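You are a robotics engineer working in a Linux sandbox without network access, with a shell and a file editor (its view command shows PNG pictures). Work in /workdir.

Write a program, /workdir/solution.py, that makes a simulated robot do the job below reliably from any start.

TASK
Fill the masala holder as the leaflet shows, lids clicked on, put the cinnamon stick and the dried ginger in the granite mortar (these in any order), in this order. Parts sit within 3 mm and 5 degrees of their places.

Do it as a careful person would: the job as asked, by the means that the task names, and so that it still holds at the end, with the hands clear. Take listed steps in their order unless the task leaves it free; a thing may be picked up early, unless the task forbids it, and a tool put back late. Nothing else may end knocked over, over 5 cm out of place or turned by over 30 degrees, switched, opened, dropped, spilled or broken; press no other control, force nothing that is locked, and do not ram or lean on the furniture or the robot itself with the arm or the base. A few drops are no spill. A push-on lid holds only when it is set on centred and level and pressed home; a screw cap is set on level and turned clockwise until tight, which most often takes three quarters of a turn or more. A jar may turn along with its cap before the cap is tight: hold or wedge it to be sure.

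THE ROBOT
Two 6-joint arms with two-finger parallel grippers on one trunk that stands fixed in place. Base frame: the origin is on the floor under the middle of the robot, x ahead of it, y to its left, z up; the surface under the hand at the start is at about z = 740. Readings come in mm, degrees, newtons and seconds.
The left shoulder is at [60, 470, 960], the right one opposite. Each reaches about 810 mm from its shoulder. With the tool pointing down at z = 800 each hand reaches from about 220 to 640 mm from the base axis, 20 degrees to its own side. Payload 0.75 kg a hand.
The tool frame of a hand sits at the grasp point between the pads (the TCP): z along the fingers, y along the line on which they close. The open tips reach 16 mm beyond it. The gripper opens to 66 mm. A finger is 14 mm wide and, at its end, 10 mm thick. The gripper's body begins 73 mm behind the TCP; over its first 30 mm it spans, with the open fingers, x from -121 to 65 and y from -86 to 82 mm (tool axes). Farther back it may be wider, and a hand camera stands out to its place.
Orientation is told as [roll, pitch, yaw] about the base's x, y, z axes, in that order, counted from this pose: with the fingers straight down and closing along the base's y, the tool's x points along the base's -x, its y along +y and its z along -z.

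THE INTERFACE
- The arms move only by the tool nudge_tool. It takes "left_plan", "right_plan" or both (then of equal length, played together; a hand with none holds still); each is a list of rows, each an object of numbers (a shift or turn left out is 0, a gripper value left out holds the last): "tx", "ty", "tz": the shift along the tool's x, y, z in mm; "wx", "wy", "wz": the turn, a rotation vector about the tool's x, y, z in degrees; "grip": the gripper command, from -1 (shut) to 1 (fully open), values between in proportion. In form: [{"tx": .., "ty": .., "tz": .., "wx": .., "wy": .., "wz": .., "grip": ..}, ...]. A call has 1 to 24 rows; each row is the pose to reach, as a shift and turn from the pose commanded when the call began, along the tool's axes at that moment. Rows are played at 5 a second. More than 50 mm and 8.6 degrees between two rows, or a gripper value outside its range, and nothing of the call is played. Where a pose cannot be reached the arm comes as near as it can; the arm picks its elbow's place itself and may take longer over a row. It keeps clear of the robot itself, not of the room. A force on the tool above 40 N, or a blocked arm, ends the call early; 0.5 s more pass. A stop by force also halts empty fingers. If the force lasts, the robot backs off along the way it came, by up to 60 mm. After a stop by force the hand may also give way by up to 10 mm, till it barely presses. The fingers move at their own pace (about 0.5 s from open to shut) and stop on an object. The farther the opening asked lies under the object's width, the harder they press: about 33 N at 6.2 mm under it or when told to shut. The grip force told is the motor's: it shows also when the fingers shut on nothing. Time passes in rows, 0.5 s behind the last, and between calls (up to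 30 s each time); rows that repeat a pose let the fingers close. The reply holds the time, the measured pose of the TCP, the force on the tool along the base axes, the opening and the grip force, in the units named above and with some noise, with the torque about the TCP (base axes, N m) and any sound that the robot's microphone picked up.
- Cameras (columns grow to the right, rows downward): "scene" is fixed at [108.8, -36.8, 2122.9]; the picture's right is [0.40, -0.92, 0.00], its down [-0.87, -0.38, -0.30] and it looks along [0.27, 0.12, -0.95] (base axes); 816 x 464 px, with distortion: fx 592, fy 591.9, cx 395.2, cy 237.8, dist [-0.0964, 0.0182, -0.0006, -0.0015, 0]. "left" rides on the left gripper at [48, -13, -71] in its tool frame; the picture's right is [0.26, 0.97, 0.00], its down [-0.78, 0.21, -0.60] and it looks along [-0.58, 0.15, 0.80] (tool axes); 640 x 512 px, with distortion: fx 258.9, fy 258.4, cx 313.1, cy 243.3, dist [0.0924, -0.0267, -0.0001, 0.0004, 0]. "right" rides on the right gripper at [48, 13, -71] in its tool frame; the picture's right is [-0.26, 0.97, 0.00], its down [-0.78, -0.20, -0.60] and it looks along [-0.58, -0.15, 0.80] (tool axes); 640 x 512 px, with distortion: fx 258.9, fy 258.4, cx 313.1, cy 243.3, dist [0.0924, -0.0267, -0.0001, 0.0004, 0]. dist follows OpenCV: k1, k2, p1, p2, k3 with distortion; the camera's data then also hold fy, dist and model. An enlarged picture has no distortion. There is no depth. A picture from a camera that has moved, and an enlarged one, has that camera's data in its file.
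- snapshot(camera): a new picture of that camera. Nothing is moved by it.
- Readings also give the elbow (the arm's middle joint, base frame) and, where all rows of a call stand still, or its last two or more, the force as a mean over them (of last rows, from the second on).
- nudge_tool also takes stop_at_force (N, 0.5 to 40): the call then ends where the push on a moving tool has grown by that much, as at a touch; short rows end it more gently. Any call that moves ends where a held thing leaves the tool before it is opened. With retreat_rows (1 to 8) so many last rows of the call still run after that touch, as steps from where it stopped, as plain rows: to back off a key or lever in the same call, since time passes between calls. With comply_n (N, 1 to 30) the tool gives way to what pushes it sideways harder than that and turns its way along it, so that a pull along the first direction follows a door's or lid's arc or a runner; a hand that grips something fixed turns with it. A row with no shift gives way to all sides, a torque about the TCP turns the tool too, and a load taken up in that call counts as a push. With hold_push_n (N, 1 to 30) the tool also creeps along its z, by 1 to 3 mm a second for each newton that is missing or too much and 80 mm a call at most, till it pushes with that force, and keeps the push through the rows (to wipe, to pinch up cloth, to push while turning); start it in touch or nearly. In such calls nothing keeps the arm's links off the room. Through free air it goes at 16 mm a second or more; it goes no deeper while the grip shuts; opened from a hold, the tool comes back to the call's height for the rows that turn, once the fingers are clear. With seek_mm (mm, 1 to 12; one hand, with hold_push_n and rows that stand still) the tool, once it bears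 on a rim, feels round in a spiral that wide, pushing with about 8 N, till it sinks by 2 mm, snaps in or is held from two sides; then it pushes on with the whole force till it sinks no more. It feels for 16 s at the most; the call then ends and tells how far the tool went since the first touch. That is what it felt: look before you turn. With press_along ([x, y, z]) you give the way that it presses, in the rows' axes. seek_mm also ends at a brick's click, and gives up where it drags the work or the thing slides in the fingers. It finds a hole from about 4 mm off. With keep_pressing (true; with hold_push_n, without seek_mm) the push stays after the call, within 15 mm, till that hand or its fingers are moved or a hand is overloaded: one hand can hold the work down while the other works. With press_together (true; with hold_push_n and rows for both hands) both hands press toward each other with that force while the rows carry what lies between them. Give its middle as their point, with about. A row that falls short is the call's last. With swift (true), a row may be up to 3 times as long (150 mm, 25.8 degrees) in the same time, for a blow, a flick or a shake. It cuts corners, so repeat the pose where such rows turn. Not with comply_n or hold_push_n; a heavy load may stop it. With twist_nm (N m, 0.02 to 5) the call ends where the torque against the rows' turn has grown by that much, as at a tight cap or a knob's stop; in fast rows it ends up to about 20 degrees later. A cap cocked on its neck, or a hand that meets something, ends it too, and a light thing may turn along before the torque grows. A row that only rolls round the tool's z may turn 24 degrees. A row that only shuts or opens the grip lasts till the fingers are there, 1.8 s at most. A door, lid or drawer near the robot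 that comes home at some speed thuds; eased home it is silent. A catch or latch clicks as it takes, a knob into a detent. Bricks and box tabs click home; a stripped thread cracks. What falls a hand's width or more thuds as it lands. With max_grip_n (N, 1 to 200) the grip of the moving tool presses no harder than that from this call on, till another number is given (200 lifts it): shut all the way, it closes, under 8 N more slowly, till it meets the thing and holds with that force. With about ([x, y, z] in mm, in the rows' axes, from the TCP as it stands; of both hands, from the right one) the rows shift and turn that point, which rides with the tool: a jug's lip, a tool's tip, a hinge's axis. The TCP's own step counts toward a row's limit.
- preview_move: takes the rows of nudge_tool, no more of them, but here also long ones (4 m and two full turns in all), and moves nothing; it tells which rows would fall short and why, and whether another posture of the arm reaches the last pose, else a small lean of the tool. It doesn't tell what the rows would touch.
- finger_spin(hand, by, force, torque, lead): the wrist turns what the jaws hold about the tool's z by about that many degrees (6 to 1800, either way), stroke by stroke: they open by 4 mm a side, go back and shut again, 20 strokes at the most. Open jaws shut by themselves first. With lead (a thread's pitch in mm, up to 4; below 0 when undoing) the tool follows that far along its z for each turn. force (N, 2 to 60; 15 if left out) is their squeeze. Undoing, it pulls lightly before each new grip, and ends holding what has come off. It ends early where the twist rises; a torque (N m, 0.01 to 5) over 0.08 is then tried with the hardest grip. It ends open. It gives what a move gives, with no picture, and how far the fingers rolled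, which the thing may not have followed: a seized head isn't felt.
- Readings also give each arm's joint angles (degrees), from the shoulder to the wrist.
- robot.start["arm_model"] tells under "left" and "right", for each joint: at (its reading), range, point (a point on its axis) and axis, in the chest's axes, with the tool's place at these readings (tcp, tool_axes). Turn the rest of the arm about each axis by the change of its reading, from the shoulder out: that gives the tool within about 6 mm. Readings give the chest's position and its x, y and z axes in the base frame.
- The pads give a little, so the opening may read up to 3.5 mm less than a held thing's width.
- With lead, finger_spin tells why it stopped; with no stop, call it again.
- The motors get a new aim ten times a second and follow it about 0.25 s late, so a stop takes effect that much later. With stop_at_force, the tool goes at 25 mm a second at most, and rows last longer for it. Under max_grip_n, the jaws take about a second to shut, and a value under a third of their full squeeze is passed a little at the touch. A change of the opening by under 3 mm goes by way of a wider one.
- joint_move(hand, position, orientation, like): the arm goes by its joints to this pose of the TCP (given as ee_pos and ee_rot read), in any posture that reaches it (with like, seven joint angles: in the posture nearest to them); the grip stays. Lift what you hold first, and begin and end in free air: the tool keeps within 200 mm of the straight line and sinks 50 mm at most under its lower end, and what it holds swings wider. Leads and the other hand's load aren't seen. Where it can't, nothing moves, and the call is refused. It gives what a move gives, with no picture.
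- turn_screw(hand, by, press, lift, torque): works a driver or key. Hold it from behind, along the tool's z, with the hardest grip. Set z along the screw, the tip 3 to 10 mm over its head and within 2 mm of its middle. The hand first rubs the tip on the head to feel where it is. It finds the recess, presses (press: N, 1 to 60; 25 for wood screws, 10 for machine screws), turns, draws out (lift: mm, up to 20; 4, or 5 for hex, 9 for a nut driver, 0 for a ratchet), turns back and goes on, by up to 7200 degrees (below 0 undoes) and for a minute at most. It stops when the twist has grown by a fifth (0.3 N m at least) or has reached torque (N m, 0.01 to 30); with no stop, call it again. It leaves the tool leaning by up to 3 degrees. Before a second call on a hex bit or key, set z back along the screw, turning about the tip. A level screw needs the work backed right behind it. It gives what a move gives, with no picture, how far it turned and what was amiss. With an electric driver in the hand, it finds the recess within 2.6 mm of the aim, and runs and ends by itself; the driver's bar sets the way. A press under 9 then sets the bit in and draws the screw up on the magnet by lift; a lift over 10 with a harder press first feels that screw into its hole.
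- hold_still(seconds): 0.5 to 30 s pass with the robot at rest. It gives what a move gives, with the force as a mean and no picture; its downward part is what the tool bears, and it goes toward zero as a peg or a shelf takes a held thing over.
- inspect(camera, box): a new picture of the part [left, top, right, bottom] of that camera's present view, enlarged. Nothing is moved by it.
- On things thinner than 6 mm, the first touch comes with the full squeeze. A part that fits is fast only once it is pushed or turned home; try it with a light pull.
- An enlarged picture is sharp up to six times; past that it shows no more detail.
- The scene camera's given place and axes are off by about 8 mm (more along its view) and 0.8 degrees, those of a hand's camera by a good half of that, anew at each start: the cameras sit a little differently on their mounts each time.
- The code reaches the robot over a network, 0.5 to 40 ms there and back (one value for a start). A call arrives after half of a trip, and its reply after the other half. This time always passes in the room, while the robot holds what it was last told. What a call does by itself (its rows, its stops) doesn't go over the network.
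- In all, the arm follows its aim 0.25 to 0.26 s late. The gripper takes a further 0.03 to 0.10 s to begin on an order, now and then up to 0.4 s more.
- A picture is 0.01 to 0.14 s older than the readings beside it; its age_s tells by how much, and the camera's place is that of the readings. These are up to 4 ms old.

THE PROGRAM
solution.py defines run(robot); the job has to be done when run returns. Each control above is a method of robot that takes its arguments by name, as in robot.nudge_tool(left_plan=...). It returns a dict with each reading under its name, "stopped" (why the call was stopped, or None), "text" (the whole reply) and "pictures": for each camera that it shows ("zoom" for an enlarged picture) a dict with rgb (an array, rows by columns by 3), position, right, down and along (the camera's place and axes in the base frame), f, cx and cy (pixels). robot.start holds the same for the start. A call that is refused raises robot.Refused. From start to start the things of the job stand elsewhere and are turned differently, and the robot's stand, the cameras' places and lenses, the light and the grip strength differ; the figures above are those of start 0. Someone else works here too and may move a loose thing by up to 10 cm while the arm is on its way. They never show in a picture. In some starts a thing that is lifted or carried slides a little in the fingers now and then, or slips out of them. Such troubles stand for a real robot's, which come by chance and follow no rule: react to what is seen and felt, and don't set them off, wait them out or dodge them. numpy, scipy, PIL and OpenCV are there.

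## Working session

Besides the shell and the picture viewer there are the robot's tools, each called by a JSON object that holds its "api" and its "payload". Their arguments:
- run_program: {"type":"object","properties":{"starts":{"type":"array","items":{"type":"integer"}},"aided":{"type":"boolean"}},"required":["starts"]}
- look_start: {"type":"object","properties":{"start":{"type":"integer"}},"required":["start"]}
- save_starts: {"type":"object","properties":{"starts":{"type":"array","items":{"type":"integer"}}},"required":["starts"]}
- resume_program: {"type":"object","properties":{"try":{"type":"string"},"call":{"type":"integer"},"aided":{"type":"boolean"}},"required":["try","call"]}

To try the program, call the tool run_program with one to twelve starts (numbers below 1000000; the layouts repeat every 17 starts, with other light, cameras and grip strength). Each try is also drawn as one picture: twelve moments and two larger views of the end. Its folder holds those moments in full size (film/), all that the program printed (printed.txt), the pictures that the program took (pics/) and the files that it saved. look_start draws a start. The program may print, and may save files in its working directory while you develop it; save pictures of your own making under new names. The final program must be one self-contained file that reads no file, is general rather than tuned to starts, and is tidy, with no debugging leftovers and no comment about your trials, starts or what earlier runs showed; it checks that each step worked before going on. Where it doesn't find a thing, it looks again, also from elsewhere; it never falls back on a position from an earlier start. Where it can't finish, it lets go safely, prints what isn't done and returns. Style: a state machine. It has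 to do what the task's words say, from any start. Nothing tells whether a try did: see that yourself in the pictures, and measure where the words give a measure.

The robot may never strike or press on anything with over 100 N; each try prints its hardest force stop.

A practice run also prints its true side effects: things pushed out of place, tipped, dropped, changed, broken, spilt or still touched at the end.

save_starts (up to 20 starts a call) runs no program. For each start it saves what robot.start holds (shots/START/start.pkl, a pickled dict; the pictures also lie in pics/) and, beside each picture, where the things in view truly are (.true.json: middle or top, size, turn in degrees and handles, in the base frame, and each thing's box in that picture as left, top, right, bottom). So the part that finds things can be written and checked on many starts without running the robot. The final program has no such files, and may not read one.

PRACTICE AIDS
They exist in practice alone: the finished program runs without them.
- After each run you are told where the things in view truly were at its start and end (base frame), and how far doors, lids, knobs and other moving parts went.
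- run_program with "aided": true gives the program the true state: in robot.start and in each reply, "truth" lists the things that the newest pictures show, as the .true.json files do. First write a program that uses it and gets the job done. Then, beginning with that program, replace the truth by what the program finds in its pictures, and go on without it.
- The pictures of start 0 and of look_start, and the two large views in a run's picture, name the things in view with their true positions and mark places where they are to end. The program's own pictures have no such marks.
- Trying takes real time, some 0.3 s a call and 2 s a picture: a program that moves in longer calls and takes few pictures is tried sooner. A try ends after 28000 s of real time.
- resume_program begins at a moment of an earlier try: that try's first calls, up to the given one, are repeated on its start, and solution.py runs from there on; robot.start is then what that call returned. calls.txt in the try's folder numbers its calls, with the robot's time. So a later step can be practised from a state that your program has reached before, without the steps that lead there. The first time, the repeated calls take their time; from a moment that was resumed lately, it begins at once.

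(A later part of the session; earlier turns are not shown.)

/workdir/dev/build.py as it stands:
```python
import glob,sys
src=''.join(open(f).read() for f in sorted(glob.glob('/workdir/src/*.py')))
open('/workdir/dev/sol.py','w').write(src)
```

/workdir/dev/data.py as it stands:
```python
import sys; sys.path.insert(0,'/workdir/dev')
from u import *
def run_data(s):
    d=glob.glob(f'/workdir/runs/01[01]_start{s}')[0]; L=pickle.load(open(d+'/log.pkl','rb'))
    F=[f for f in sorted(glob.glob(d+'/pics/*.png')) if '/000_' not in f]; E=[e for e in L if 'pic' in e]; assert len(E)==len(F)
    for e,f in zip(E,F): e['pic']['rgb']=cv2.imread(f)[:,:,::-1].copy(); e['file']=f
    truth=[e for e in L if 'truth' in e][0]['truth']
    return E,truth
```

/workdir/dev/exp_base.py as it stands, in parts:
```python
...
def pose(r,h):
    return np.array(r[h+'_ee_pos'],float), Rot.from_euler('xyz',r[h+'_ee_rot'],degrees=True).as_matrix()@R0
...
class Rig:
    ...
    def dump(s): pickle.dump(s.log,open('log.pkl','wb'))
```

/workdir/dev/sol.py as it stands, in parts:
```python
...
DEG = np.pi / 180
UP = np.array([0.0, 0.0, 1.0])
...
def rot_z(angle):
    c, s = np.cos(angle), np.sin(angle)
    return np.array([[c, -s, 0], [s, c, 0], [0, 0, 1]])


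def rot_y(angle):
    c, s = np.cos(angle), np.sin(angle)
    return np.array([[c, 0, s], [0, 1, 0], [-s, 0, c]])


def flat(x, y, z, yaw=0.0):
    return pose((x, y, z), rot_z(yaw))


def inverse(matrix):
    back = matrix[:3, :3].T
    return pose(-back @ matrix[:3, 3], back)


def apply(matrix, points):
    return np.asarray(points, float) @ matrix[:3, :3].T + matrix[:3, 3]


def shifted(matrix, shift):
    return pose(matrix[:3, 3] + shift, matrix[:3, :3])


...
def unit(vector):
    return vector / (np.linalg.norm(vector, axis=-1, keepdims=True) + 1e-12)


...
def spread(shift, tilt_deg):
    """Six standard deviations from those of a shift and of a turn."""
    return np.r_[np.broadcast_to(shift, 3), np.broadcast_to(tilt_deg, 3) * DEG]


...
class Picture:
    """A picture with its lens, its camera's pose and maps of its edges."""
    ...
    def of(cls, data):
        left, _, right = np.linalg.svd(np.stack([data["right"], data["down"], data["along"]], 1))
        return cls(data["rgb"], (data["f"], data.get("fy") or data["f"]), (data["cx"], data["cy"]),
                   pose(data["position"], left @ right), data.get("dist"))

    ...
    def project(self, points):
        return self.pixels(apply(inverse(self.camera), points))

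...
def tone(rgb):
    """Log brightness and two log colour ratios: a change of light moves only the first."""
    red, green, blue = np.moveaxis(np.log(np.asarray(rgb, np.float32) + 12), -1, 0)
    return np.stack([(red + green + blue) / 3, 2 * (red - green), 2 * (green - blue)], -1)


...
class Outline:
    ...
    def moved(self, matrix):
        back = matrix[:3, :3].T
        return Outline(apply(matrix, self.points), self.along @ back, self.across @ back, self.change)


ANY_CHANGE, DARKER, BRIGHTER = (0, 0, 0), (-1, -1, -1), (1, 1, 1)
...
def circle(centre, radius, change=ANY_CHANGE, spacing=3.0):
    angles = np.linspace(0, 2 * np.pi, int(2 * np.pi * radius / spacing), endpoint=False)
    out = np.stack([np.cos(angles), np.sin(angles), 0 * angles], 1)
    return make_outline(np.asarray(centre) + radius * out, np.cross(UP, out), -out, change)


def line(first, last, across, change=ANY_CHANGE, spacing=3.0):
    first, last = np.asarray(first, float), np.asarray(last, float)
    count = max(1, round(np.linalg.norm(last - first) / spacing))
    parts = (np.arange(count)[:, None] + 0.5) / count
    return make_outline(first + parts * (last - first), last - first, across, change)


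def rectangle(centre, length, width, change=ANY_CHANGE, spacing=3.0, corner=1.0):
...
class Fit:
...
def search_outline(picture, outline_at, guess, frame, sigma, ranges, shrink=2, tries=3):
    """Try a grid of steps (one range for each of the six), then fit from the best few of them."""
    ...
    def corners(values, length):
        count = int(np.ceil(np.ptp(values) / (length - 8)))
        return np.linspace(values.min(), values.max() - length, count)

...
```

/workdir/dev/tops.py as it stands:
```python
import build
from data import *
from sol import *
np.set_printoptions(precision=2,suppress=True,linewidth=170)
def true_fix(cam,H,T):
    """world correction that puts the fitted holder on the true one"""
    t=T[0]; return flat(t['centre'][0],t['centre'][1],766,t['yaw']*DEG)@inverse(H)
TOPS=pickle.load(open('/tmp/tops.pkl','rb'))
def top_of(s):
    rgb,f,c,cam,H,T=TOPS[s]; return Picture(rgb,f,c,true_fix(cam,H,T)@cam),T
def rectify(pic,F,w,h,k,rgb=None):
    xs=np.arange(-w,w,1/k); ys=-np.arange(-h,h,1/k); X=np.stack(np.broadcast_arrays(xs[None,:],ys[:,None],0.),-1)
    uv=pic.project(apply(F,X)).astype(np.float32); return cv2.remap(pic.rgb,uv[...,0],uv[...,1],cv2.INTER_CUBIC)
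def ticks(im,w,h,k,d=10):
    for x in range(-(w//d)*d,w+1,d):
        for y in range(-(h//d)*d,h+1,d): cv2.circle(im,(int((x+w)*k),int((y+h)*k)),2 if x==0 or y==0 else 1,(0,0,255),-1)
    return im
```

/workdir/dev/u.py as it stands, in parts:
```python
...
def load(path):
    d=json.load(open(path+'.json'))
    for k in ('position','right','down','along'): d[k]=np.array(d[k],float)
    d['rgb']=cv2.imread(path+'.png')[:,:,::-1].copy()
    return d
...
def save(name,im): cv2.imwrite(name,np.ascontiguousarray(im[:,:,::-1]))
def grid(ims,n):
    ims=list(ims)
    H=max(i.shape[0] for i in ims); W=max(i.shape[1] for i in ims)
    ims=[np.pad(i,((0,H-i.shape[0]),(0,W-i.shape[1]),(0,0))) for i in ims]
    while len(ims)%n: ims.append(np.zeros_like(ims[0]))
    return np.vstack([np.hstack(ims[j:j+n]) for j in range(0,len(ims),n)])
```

View /tmp/m.png

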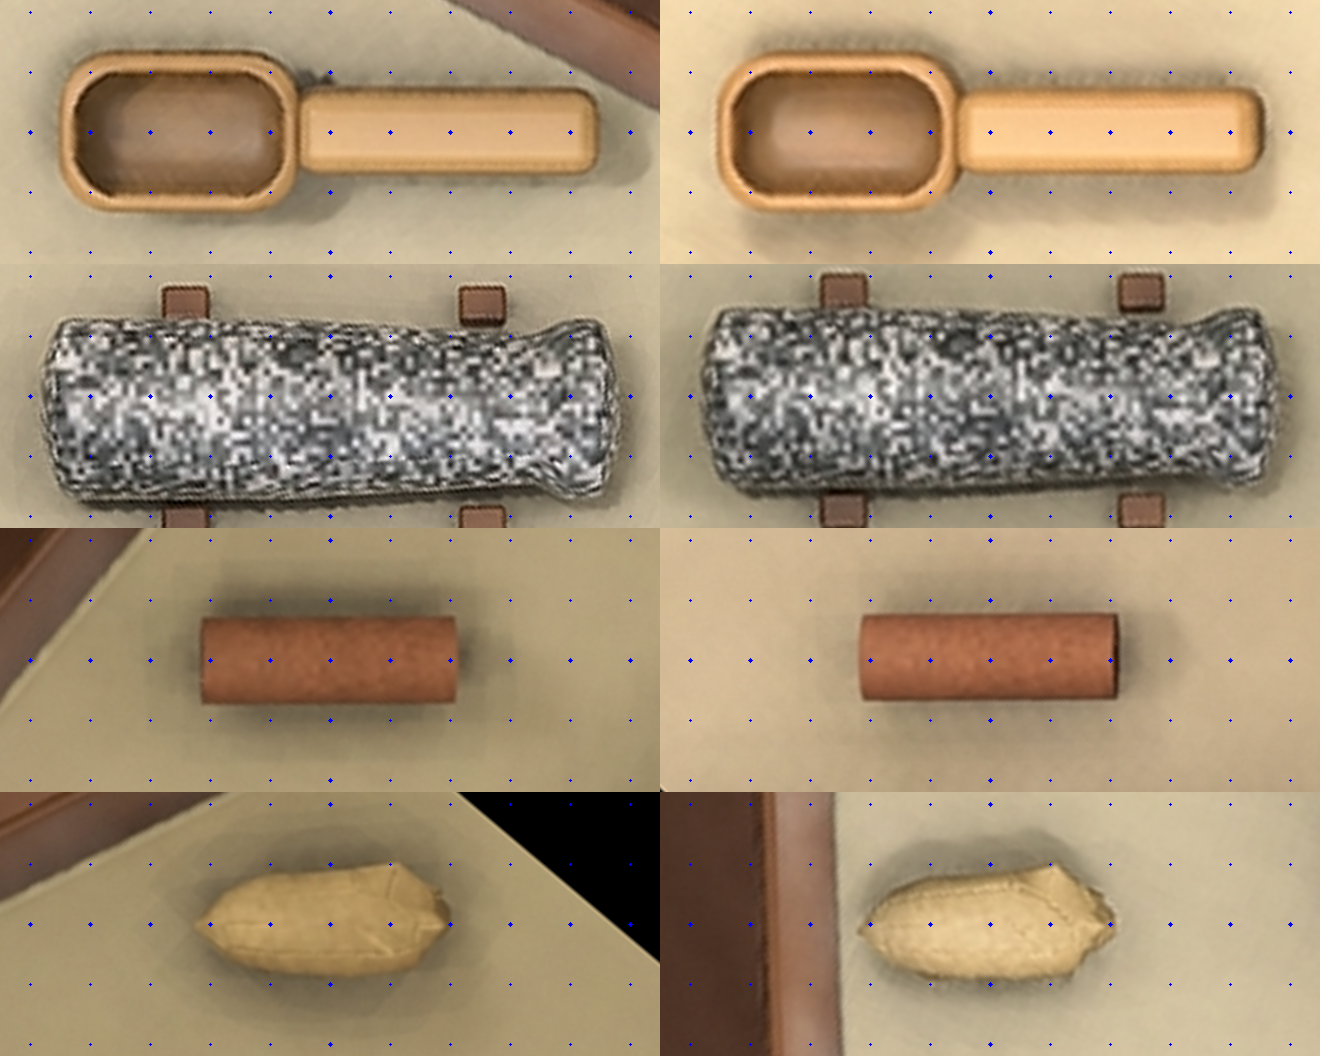

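```bash
cd /workdir; cat > /tmp/v.py <<'E'
from tops import *
ims=[]
for name,z,w,h in (('mortar',800,50,50),('tea',798,50,50),('lid',761,50,50)):
    L=[]
    for s in range(17):
        top,T=top_of(s); t=[t for t in T if name in t['name']][0]
        if t['tilt']==0 and t['foot_top_z'][0]==746: L.append((np.linalg.norm(top.camera[:2,3]-t['centre'][:2]),s,t))
    d,s,t=min(L,key=lambda l:l[0])
    E,T=run_data(s); fix=true_fix(*TOPS[s][3:])
    tiles=[Picture.of(e['pic']) for e in E if e['tag']=='tile']
    for p in tiles: p.camera=fix@p.camera
    F=flat(*t['centre'][:2],z,0); p=min(tiles,key=lambda p:np.abs(p.project(F[:3,3])/[408,230]-1).max())
    ims.append(ticks(rectify(p,F,w,h,6),w,h,6)); print(name,s,round(d))
def crop(f,x,y,w,k): return cv2.resize(cv2.imread(f)[y:y+w,x:x+w,::-1],None,fx=k,fy=k,interpolation=cv2.INTER_CUBIC)
F=sorted(glob.glob('runs/008_start3/pics/*right.png'))[-6:]
ims+=[crop(F[0],240,50,200,3),crop(F[5],275,165,120,5)]
E,T=run_data(11); ims.append(crop([e for e in E if 'tea' in e['tag']][0]['file'],220,60,200,3))
save('/tmp/m.png',grid(ims,3))
E
./py /tmp/v.py
```

```text
mortar 12 192
tea 6 214
lid 10 99
```

View /tmp/m.png

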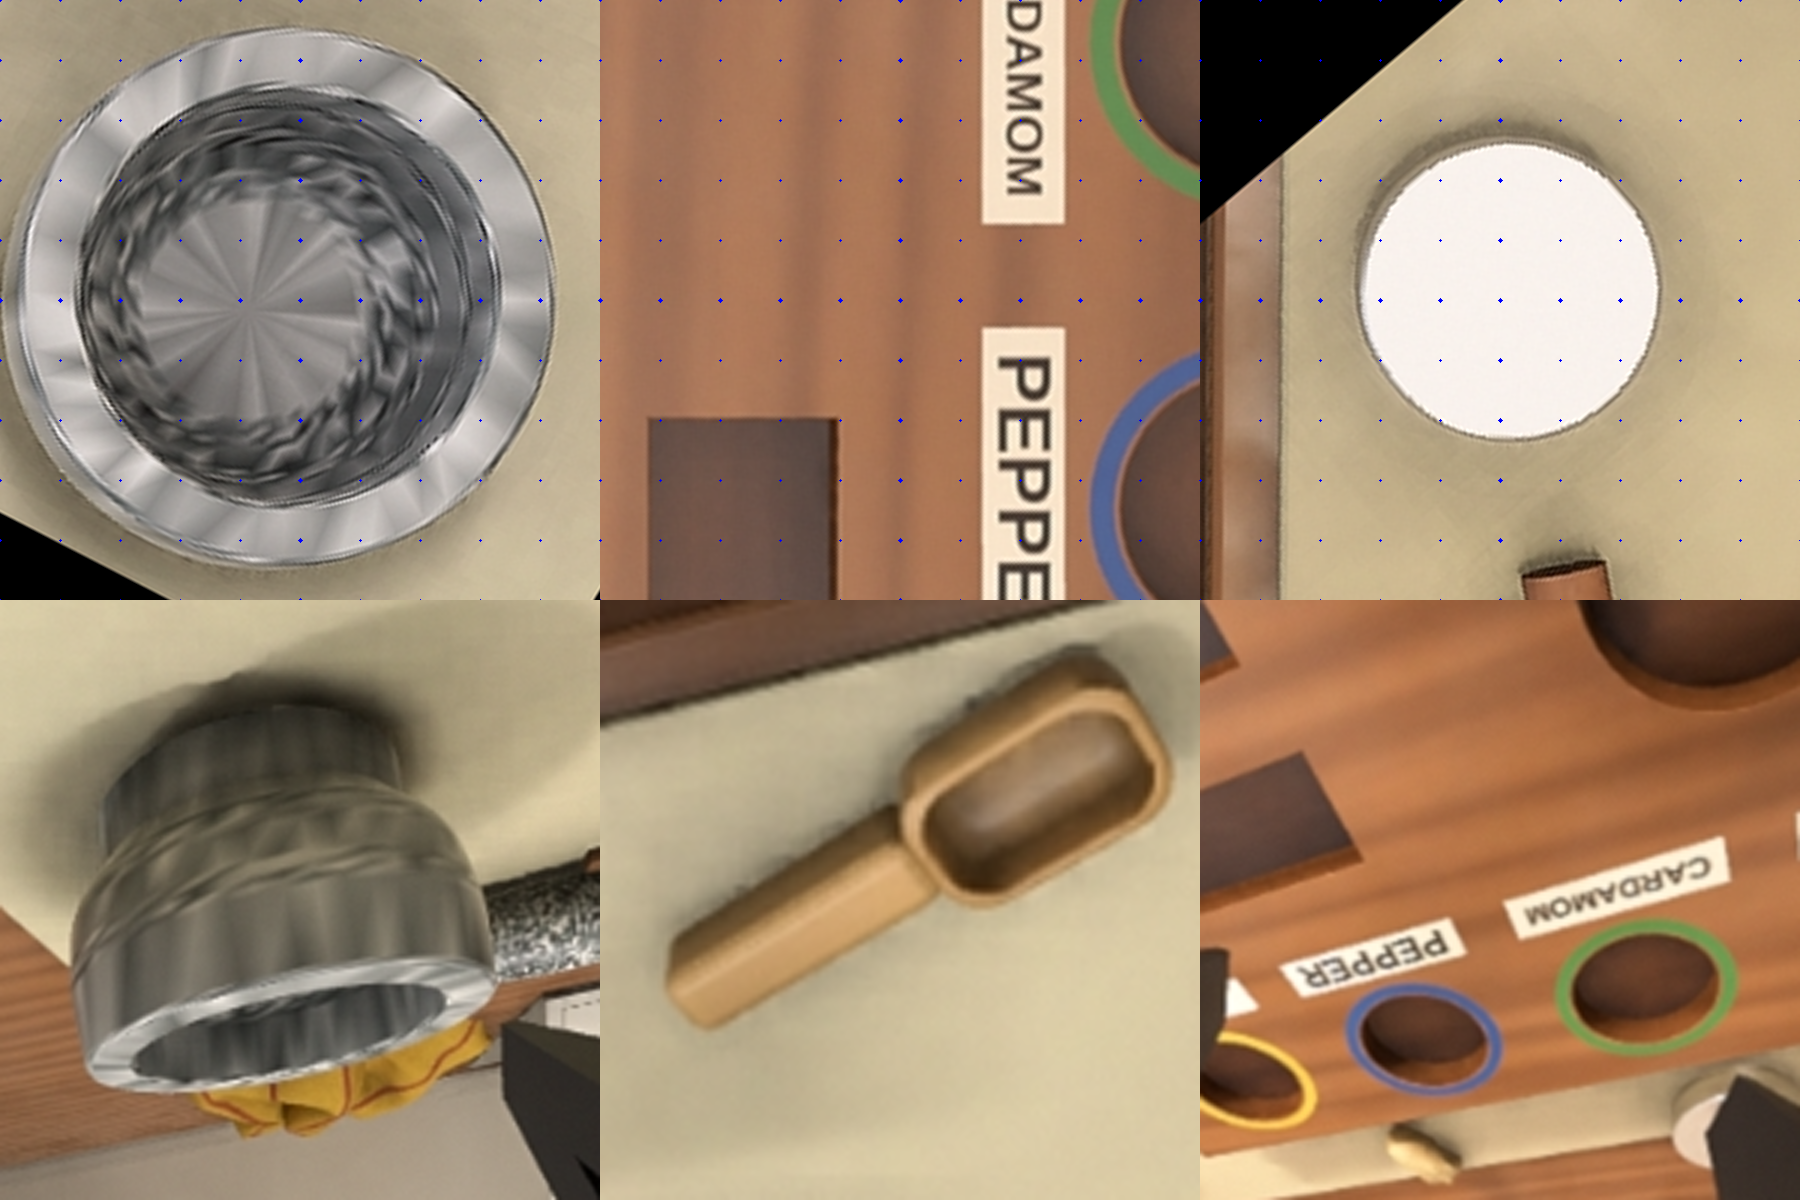

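```bash
cd /workdir; cat > src/20_things.py <<'E'

# ---------------------------------------------------------------- the things

TABLE_TOP, BOARD_TOP, HOLDER_TOP = 740.0, 746.0, 766.0
BOARD_SIZE, HOLDER_SIZE = (840.0, 370.0), (340.0, 210.0)

# The holder's frame lies in the middle of its top: x runs from the cloves to the tea, y to the wells.
SPICES = ("clove", "cardamom", "pepper", "tea")
WELLS = dict(zip(SPICES, ((-120, 66), (-40, 66), (40, 66), (120, 66))))
RING_COLOURS = dict(zip(SPICES, ((178, 76, 72), (95, 148, 88), (82, 106, 168), (232, 190, 75))))
TEAK = np.array([165.0, 115, 80])
MORTAR_RECESS, PESTLE_SLOT, SCOOP_SLOT = (-85, -46), (75, -22), (75, -74)


def holder_outline():
    deeper = (-1, -0.6, -0.3)
    outline = (circle((*MORTAR_RECESS, 0), 35.5, deeper, 4) + rectangle((*PESTLE_SLOT, 0), 101, 32.5, deeper, 4)
               + rectangle((*SCOOP_SLOT, 0), 95, 29, deeper, 4))
    for spice, (x, y) in WELLS.items():
        outline += circle((x, y, 0), 28.6, RING_COLOURS[spice] - TEAK, 4)
        outline += rectangle((x, y - 40, 0), 62, 14, (1, 1.3, 1.5), 4)
    return outline


HOLDER_OUTLINE = holder_outline()
LYING = pose(rotation=rot_y(np.pi / 2))


class Lathed:
    """A shape that is round about an axis, given by (height, radius) corners from end to end.

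    Marks are the corners that show as an edge even away from the silhouette, with their change of colour.
    """

    def __init__(self, corners, marks=None, axis=np.eye(4), spacing=2.5):
        self.heights, self.radii = np.array(corners, float).T
        self.marks, self.axis, self.spacing = marks or {}, axis, spacing
        self.facing = unit(np.stack([np.diff(self.heights), -np.diff(self.radii)], 1))
        self.rings = {index: circle((0, 0, corners[index][0]), corners[index][1], self.marks.get(index, ANY_CHANGE), spacing)
                      for index in range(1, len(corners) - 1)}

    def contains(self, points):
        local = apply(inverse(self.axis), points)
        return np.hypot(local[..., 0], local[..., 1]) < np.interp(local[..., 2], self.heights, self.radii) - 0.3

    def outline(self, eye):
        eye = apply(inverse(self.axis), eye)
        parts = []
        for index, ring in self.rings.items():
            sight = np.c_[-ring.across @ eye - self.radii[index], np.full(len(ring.points), eye[2] - self.heights[index])]
            below, above = (sight @ self.facing[index - 1:index + 1].T > 0).T
            parts.append(ring[below | above if index in self.marks else below != above])
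        for index, (outward, upward) in enumerate(self.facing):
            reach = outward * np.hypot(eye[0], eye[1])
            offset = outward * self.radii[index] - upward * (eye[2] - self.heights[index])
            if abs(offset) < reach:
                for side in (1, -1):
                    out = rot_z(np.arctan2(eye[1], eye[0]) + side * np.arccos(offset / reach))[:, 0]
                    first, last = (out * self.radii[k] + UP * self.heights[k] for k in (index, index + 1))
                    parts.append(line(first, last, -out * outward - UP * upward, ANY_CHANGE, self.spacing))
        return sum(parts[1:], parts[0]).moved(self.axis)


def rounded_rectangle(centre, length, width, radius, change=ANY_CHANGE):
    outline = rectangle(centre, length, width, change, 2.5, radius)
    bend = circle(centre, radius, change, 2.5)
    bend.points = bend.points - np.sign(bend.across) * [length / 2 - radius, width / 2 - radius, 0]
    return outline + bend[np.abs(bend.across[:, :2]).min(1) > 0.05]


class Scoop:
    """The scoop stands on z = 0 with its bowl toward -x."""

    handle = Lathed([(-5, 0), (-5, 7.4), (43, 7.4), (45, 5), (45, 0)], axis=shifted(LYING, (0, 0, 10)))
    hollow = rounded_rectangle(np.array([-25, 0, 18]), 34.5, 20.5, 7, DARKER)
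    rim = rounded_rectangle(np.array([-25, 0, 17]), 40, 26, 9)
    foot = rounded_rectangle(np.array([-25, 0, 2]), 39, 25, 9)

    def contains(self, points):
        bowl = (np.abs(points - [-25, 0, 8.5]) < [17.5, 11, 8]).all(-1)
        return bowl | self.handle.contains(points)

    def outline(self, eye):
        far = self.rim[((eye - self.rim.points) * self.rim.across).sum(1) > 0]
        near = self.foot[((eye - self.foot.points) * self.foot.across).sum(1) < 0]
        handle = self.handle.outline(eye)
        return self.hollow + far + near + handle[handle.points[:, 0] > -3]


SHAPES = {
    "tin": Lathed([(0, 0), (0, 22), (43, 22), (52, 22), (52, 21), (52, 0)], {2: ANY_CHANGE, 4: DARKER}),
    "lid": Lathed([(0, 0), (0, 26), (13.5, 26), (15, 24.7), (15, 0)], {3: ANY_CHANGE}),
    "mortar": Lathed([(0, 0), (0, 33.5), (14, 33.5), (25, 43), (33, 45.5), (54, 44.3), (54, 35), (54, 0)],
                     {5: BRIGHTER, 6: DARKER}, spacing=3.5),
    "pestle": Lathed([(-48, 0), (-47, 8), (-44, 14.5), (-15, 14.5), (32, 12), (39, 14.3), (45, 14.3), (47.3, 7), (48, 0)],
                     axis=LYING),
    "scoop": Scoop(),
    "cinnamon": Lathed([(-21, 0), (-21, 7.3), (21, 7.3), (21, 0)], axis=LYING, spacing=2),
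    "ginger": Lathed([(-21.5, 0), (-17, 5), (-10, 8), (9, 8.7), (15, 6.5), (20, 2.5), (20.5, 0)], axis=LYING, spacing=2),
}
SIGHT_STEPS = np.array([1.5, 3, 5, 8, 12, 16, 21, 26, 32, 38, 45, 52, 60, 70, 80, 90, 102, 115, 130])


def unhidden(outline, eye, solids):
    """The part of an outline that none of the solids, each a (shape, pose), hides from the eye."""
    way = eye - outline.points
    lengths = np.minimum(SIGHT_STEPS, np.linalg.norm(way, axis=1)[:, None])
    rays = outline.points[:, None] + lengths[..., None] * unit(way)[:, None]
    free = np.ones(len(way), bool)
    for shape, where in solids:
        free &= ~shape.contains(apply(inverse(where), rays)).any(1)
    return outline[free]


def outliner(shape, picture, solids=()):
    """A function that gives what this picture would show of the shape's outline at any pose."""
    eye = picture.camera[:3, 3]

    def outline_at(where):
        outline = shape.outline(apply(inverse(where), eye)).moved(where)
        return unhidden(outline, eye, [(shape, where), *solids])

    return outline_at


class Fingers:
    """The two wedge-shaped fingers in the tool's frame, a little enlarged."""

    def __init__(self, opening):
        self.half = opening / 2

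    def contains(self, points):
        back = 17 - points[..., 2]
        out = np.abs(points[..., 1]) - self.half
        return (back > 0) & (np.abs(points[..., 0]) < 6 + 0.33 * back) & (out > 0.3) & (out < 2 + 0.45 * back)

    def outline(self):
        parts = []
        for side in (1, -1):
            near, far, inner, outer = (np.array([x, side * (self.half + y), z]) for x, y, z in
                                       ((5.05, 0, 16), (-5.05, -0.2, 16), (-17.5, 2.9, -22), (9.8, 9.65, -7)))
            parts += [line(near + 0.15 * (far - near), far + 0.15 * (near - far), -UP, DARKER, 1.4),
                      line(far + 0.05 * (inner - far), inner, (1, 0, 0), DARKER, 1.6),
                      line(near + 0.05 * (outer - near), outer, (-1, 0, 0), DARKER, 1.2)]
        return sum(parts[1:], parts[0])

E
cat >> dev/tops.py <<'E'
from exp_base import pose as rpose
KIND={'tin':'tin','lid':'lid','mortar':'mortar','pestle':'pestle','scoop':'scoop','cinnamon':'cinnamon','ginger':'ginger'}
def kind_of(name):
    for k in ('lid','mortar','pestle','scoop','cinnamon','ginger','tin'):
        if k in name: return k
def true_pose(t):
    k=kind_of(t['name']); c=np.array(t['centre'],float)
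    if k in('tin','lid','mortar','scoop'): c[2]-=t['size'][2]/2
    return flat(*c,t['yaw']*DEG)
def overlay(pic,outline,w=110,k=2,col=(0,255,0),c=None):
    uv=pic.project(outline.points); c=np.round(uv.mean(0) if c is None else c).astype(int)
    P=np.pad(pic.rgb,((400,400),(400,400),(0,0))); c=np.clip(c,-250,np.array(pic.rgb.shape[1::-1])+250)
    im=cv2.resize(P[c[1]+400-w:c[1]+400+w,c[0]+400-w:c[0]+400+w],None,fx=k,fy=k,interpolation=cv2.INTER_CUBIC)
    for u in uv: cv2.circle(im,tuple(np.round((u-c+w+.5)*k-.5).astype(int)),1 if k>1 else 0,col,-1)
    return im
E
cat > /tmp/h.py <<'E'
from tops import *
import time
res=[]
for s in range(17):
    E,T=run_data(s)
    for e in E:
        if not e['h'] or 'holder' in e['tag']: continue
        pic=Picture.of(e['pic']); tp,tR=rpose(e['r'],e['h']); tool=pose(tp,tR)
        t=min([t for t in T if t['name']==e['tag']],key=lambda t:np.linalg.norm(np.cross(t['centre']-tp,tR[:,2])))
        k=kind_of(t['name']); G=true_pose(t); t0=time.time()
        oa=outliner(SHAPES[k],pic,[(Fingers(66),tool)]); F=pose(G[:3,3]+[0,0,0],G[:3,:3])
        r=np.arange(-24,24.1,1.5); ro=k in('pestle','cinnamon','ginger'); rd=k in('tin','lid','mortar')
        f=search_outline(pic,oa,G,F,spread((12,12,8),(.01 if ro else 5,5,.01 if rd else 4)),[r,r,[-9,-3,3,9],[0],[0],[0]])
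        res.append((s,e['file'],k,f,t,pic.camera,tool,time.time()-t0,e['h']))
pickle.dump(res,open('/tmp/hfit.pkl','wb'))
for k in SHAPES:
    R=[r for r in res if r[2]==k]; print(k,len(R),np.percentile([r[3].support for r in R],[0,5,25,50,100]),np.mean([r[7] for r in R]))
E
./py /tmp/h.py
cat > /tmp/v.py <<'E'
from tops import *
res=pickle.load(open('/tmp/hfit.pkl','rb')); ims=[]
for k in SHAPES:
    R=sorted([r for r in res if r[2]==k],key=lambda r:r[3].support)
    for r in [R[0],R[1],R[2],R[len(R)//2],R[-1]]:
        pic=Picture.of(load(r[1][:-4])); w=120 if k=='mortar' else 80
        im=overlay(pic,outliner(SHAPES[k],pic,[(Fingers(66),r[6])])(r[3].pose),w,160/w if w==80 else 4/3); cv2.putText(im,'%d %.2f'%(r[0],r[3].support),(5,20),0,.7,(255,0,0),2); ims.append(im)
save('/tmp/m.png',grid(ims,6))
E
./py /tmp/v.py
```

```text
tin 68 [0.1  0.45 0.6  0.63 0.82] 0.26843860570122213
lid 68 [0.54 0.61 0.67 0.7  0.85] 0.14100000788183772
mortar 17 [0.38 0.42 0.45 0.48 0.55] 0.20482094147626093
pestle 17 [0.49 0.51 0.61 0.8  0.9 ] 0.31831857737372904
scoop 17 [0.51 0.6  0.75 0.82 0.94] 0.12819632361916936
cinnamon 16 [0.69 0.75 0.8  0.85 1.  ] 0.10716921091079712
ginger 17 [0.6  0.62 0.66 0.76 0.81] 0.1193078545963063
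```

View /tmp/m.png

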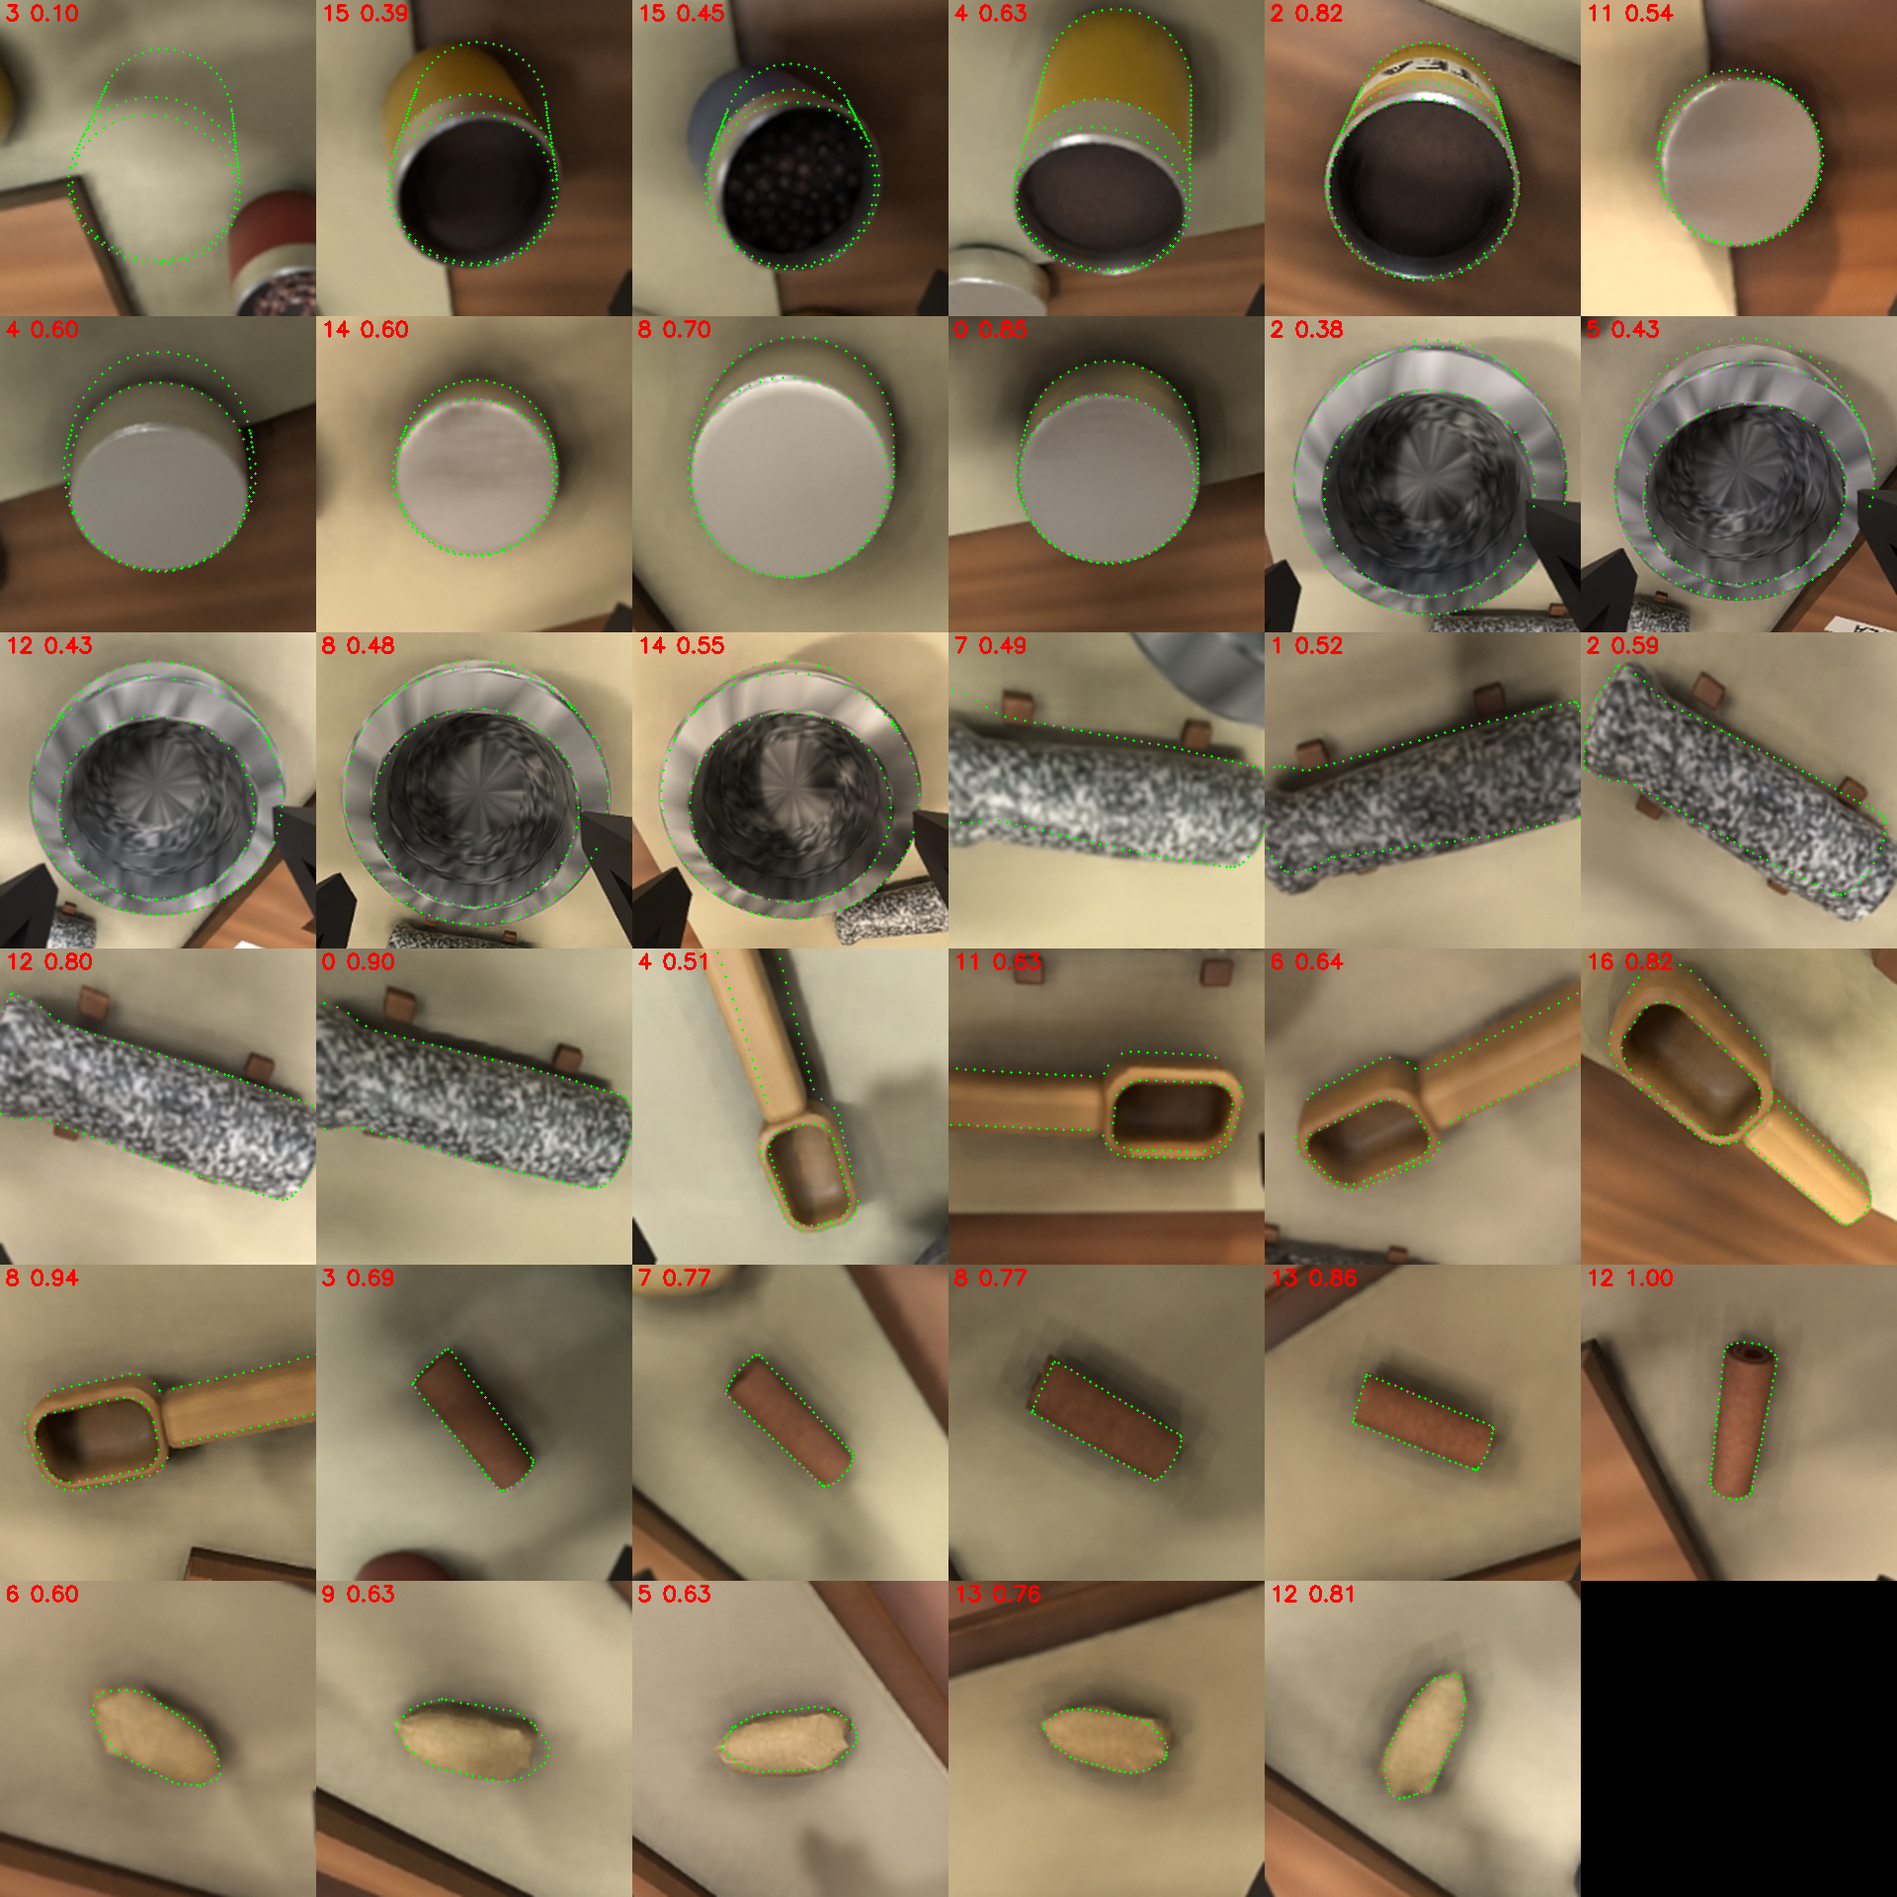

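```bash
cd /workdir; cat > /tmp/v.py <<'E'
from tops import *
res=pickle.load(open('/tmp/hfit.pkl','rb')); ims=[]
for k,s in (('pestle',7),('pestle',1),('pestle',11),('mortar',2),('lid',4),('lid',11),('lid',14),('ginger',9),('ginger',11),('scoop',4),('tin',15),('tin',4)):
    r=sorted([r for r in res if r[2]==k and r[0]==s],key=lambda r:r[3].support)[0]
    pic=Picture.of(load(r[1][:-4])); t=tone(pic.smooth); c=pic.project(r[3].pose[:3,3]).astype(int); c=np.clip(c,100,400)
    sl=(slice(c[1]-80,c[1]+80),slice(c[0]-100,c[0]+100))
    g=lambda a:np.repeat(np.clip(a[sl],0,255).astype(np.uint8)[...,None],3,2)
    ims+=[pic.rgb[sl],g(t[...,1]*200+60),g(t[...,2]*200+60)]
save('/tmp/m.png',grid(ims,9))
E
./py /tmp/v.py
```

```text
(no output)
```

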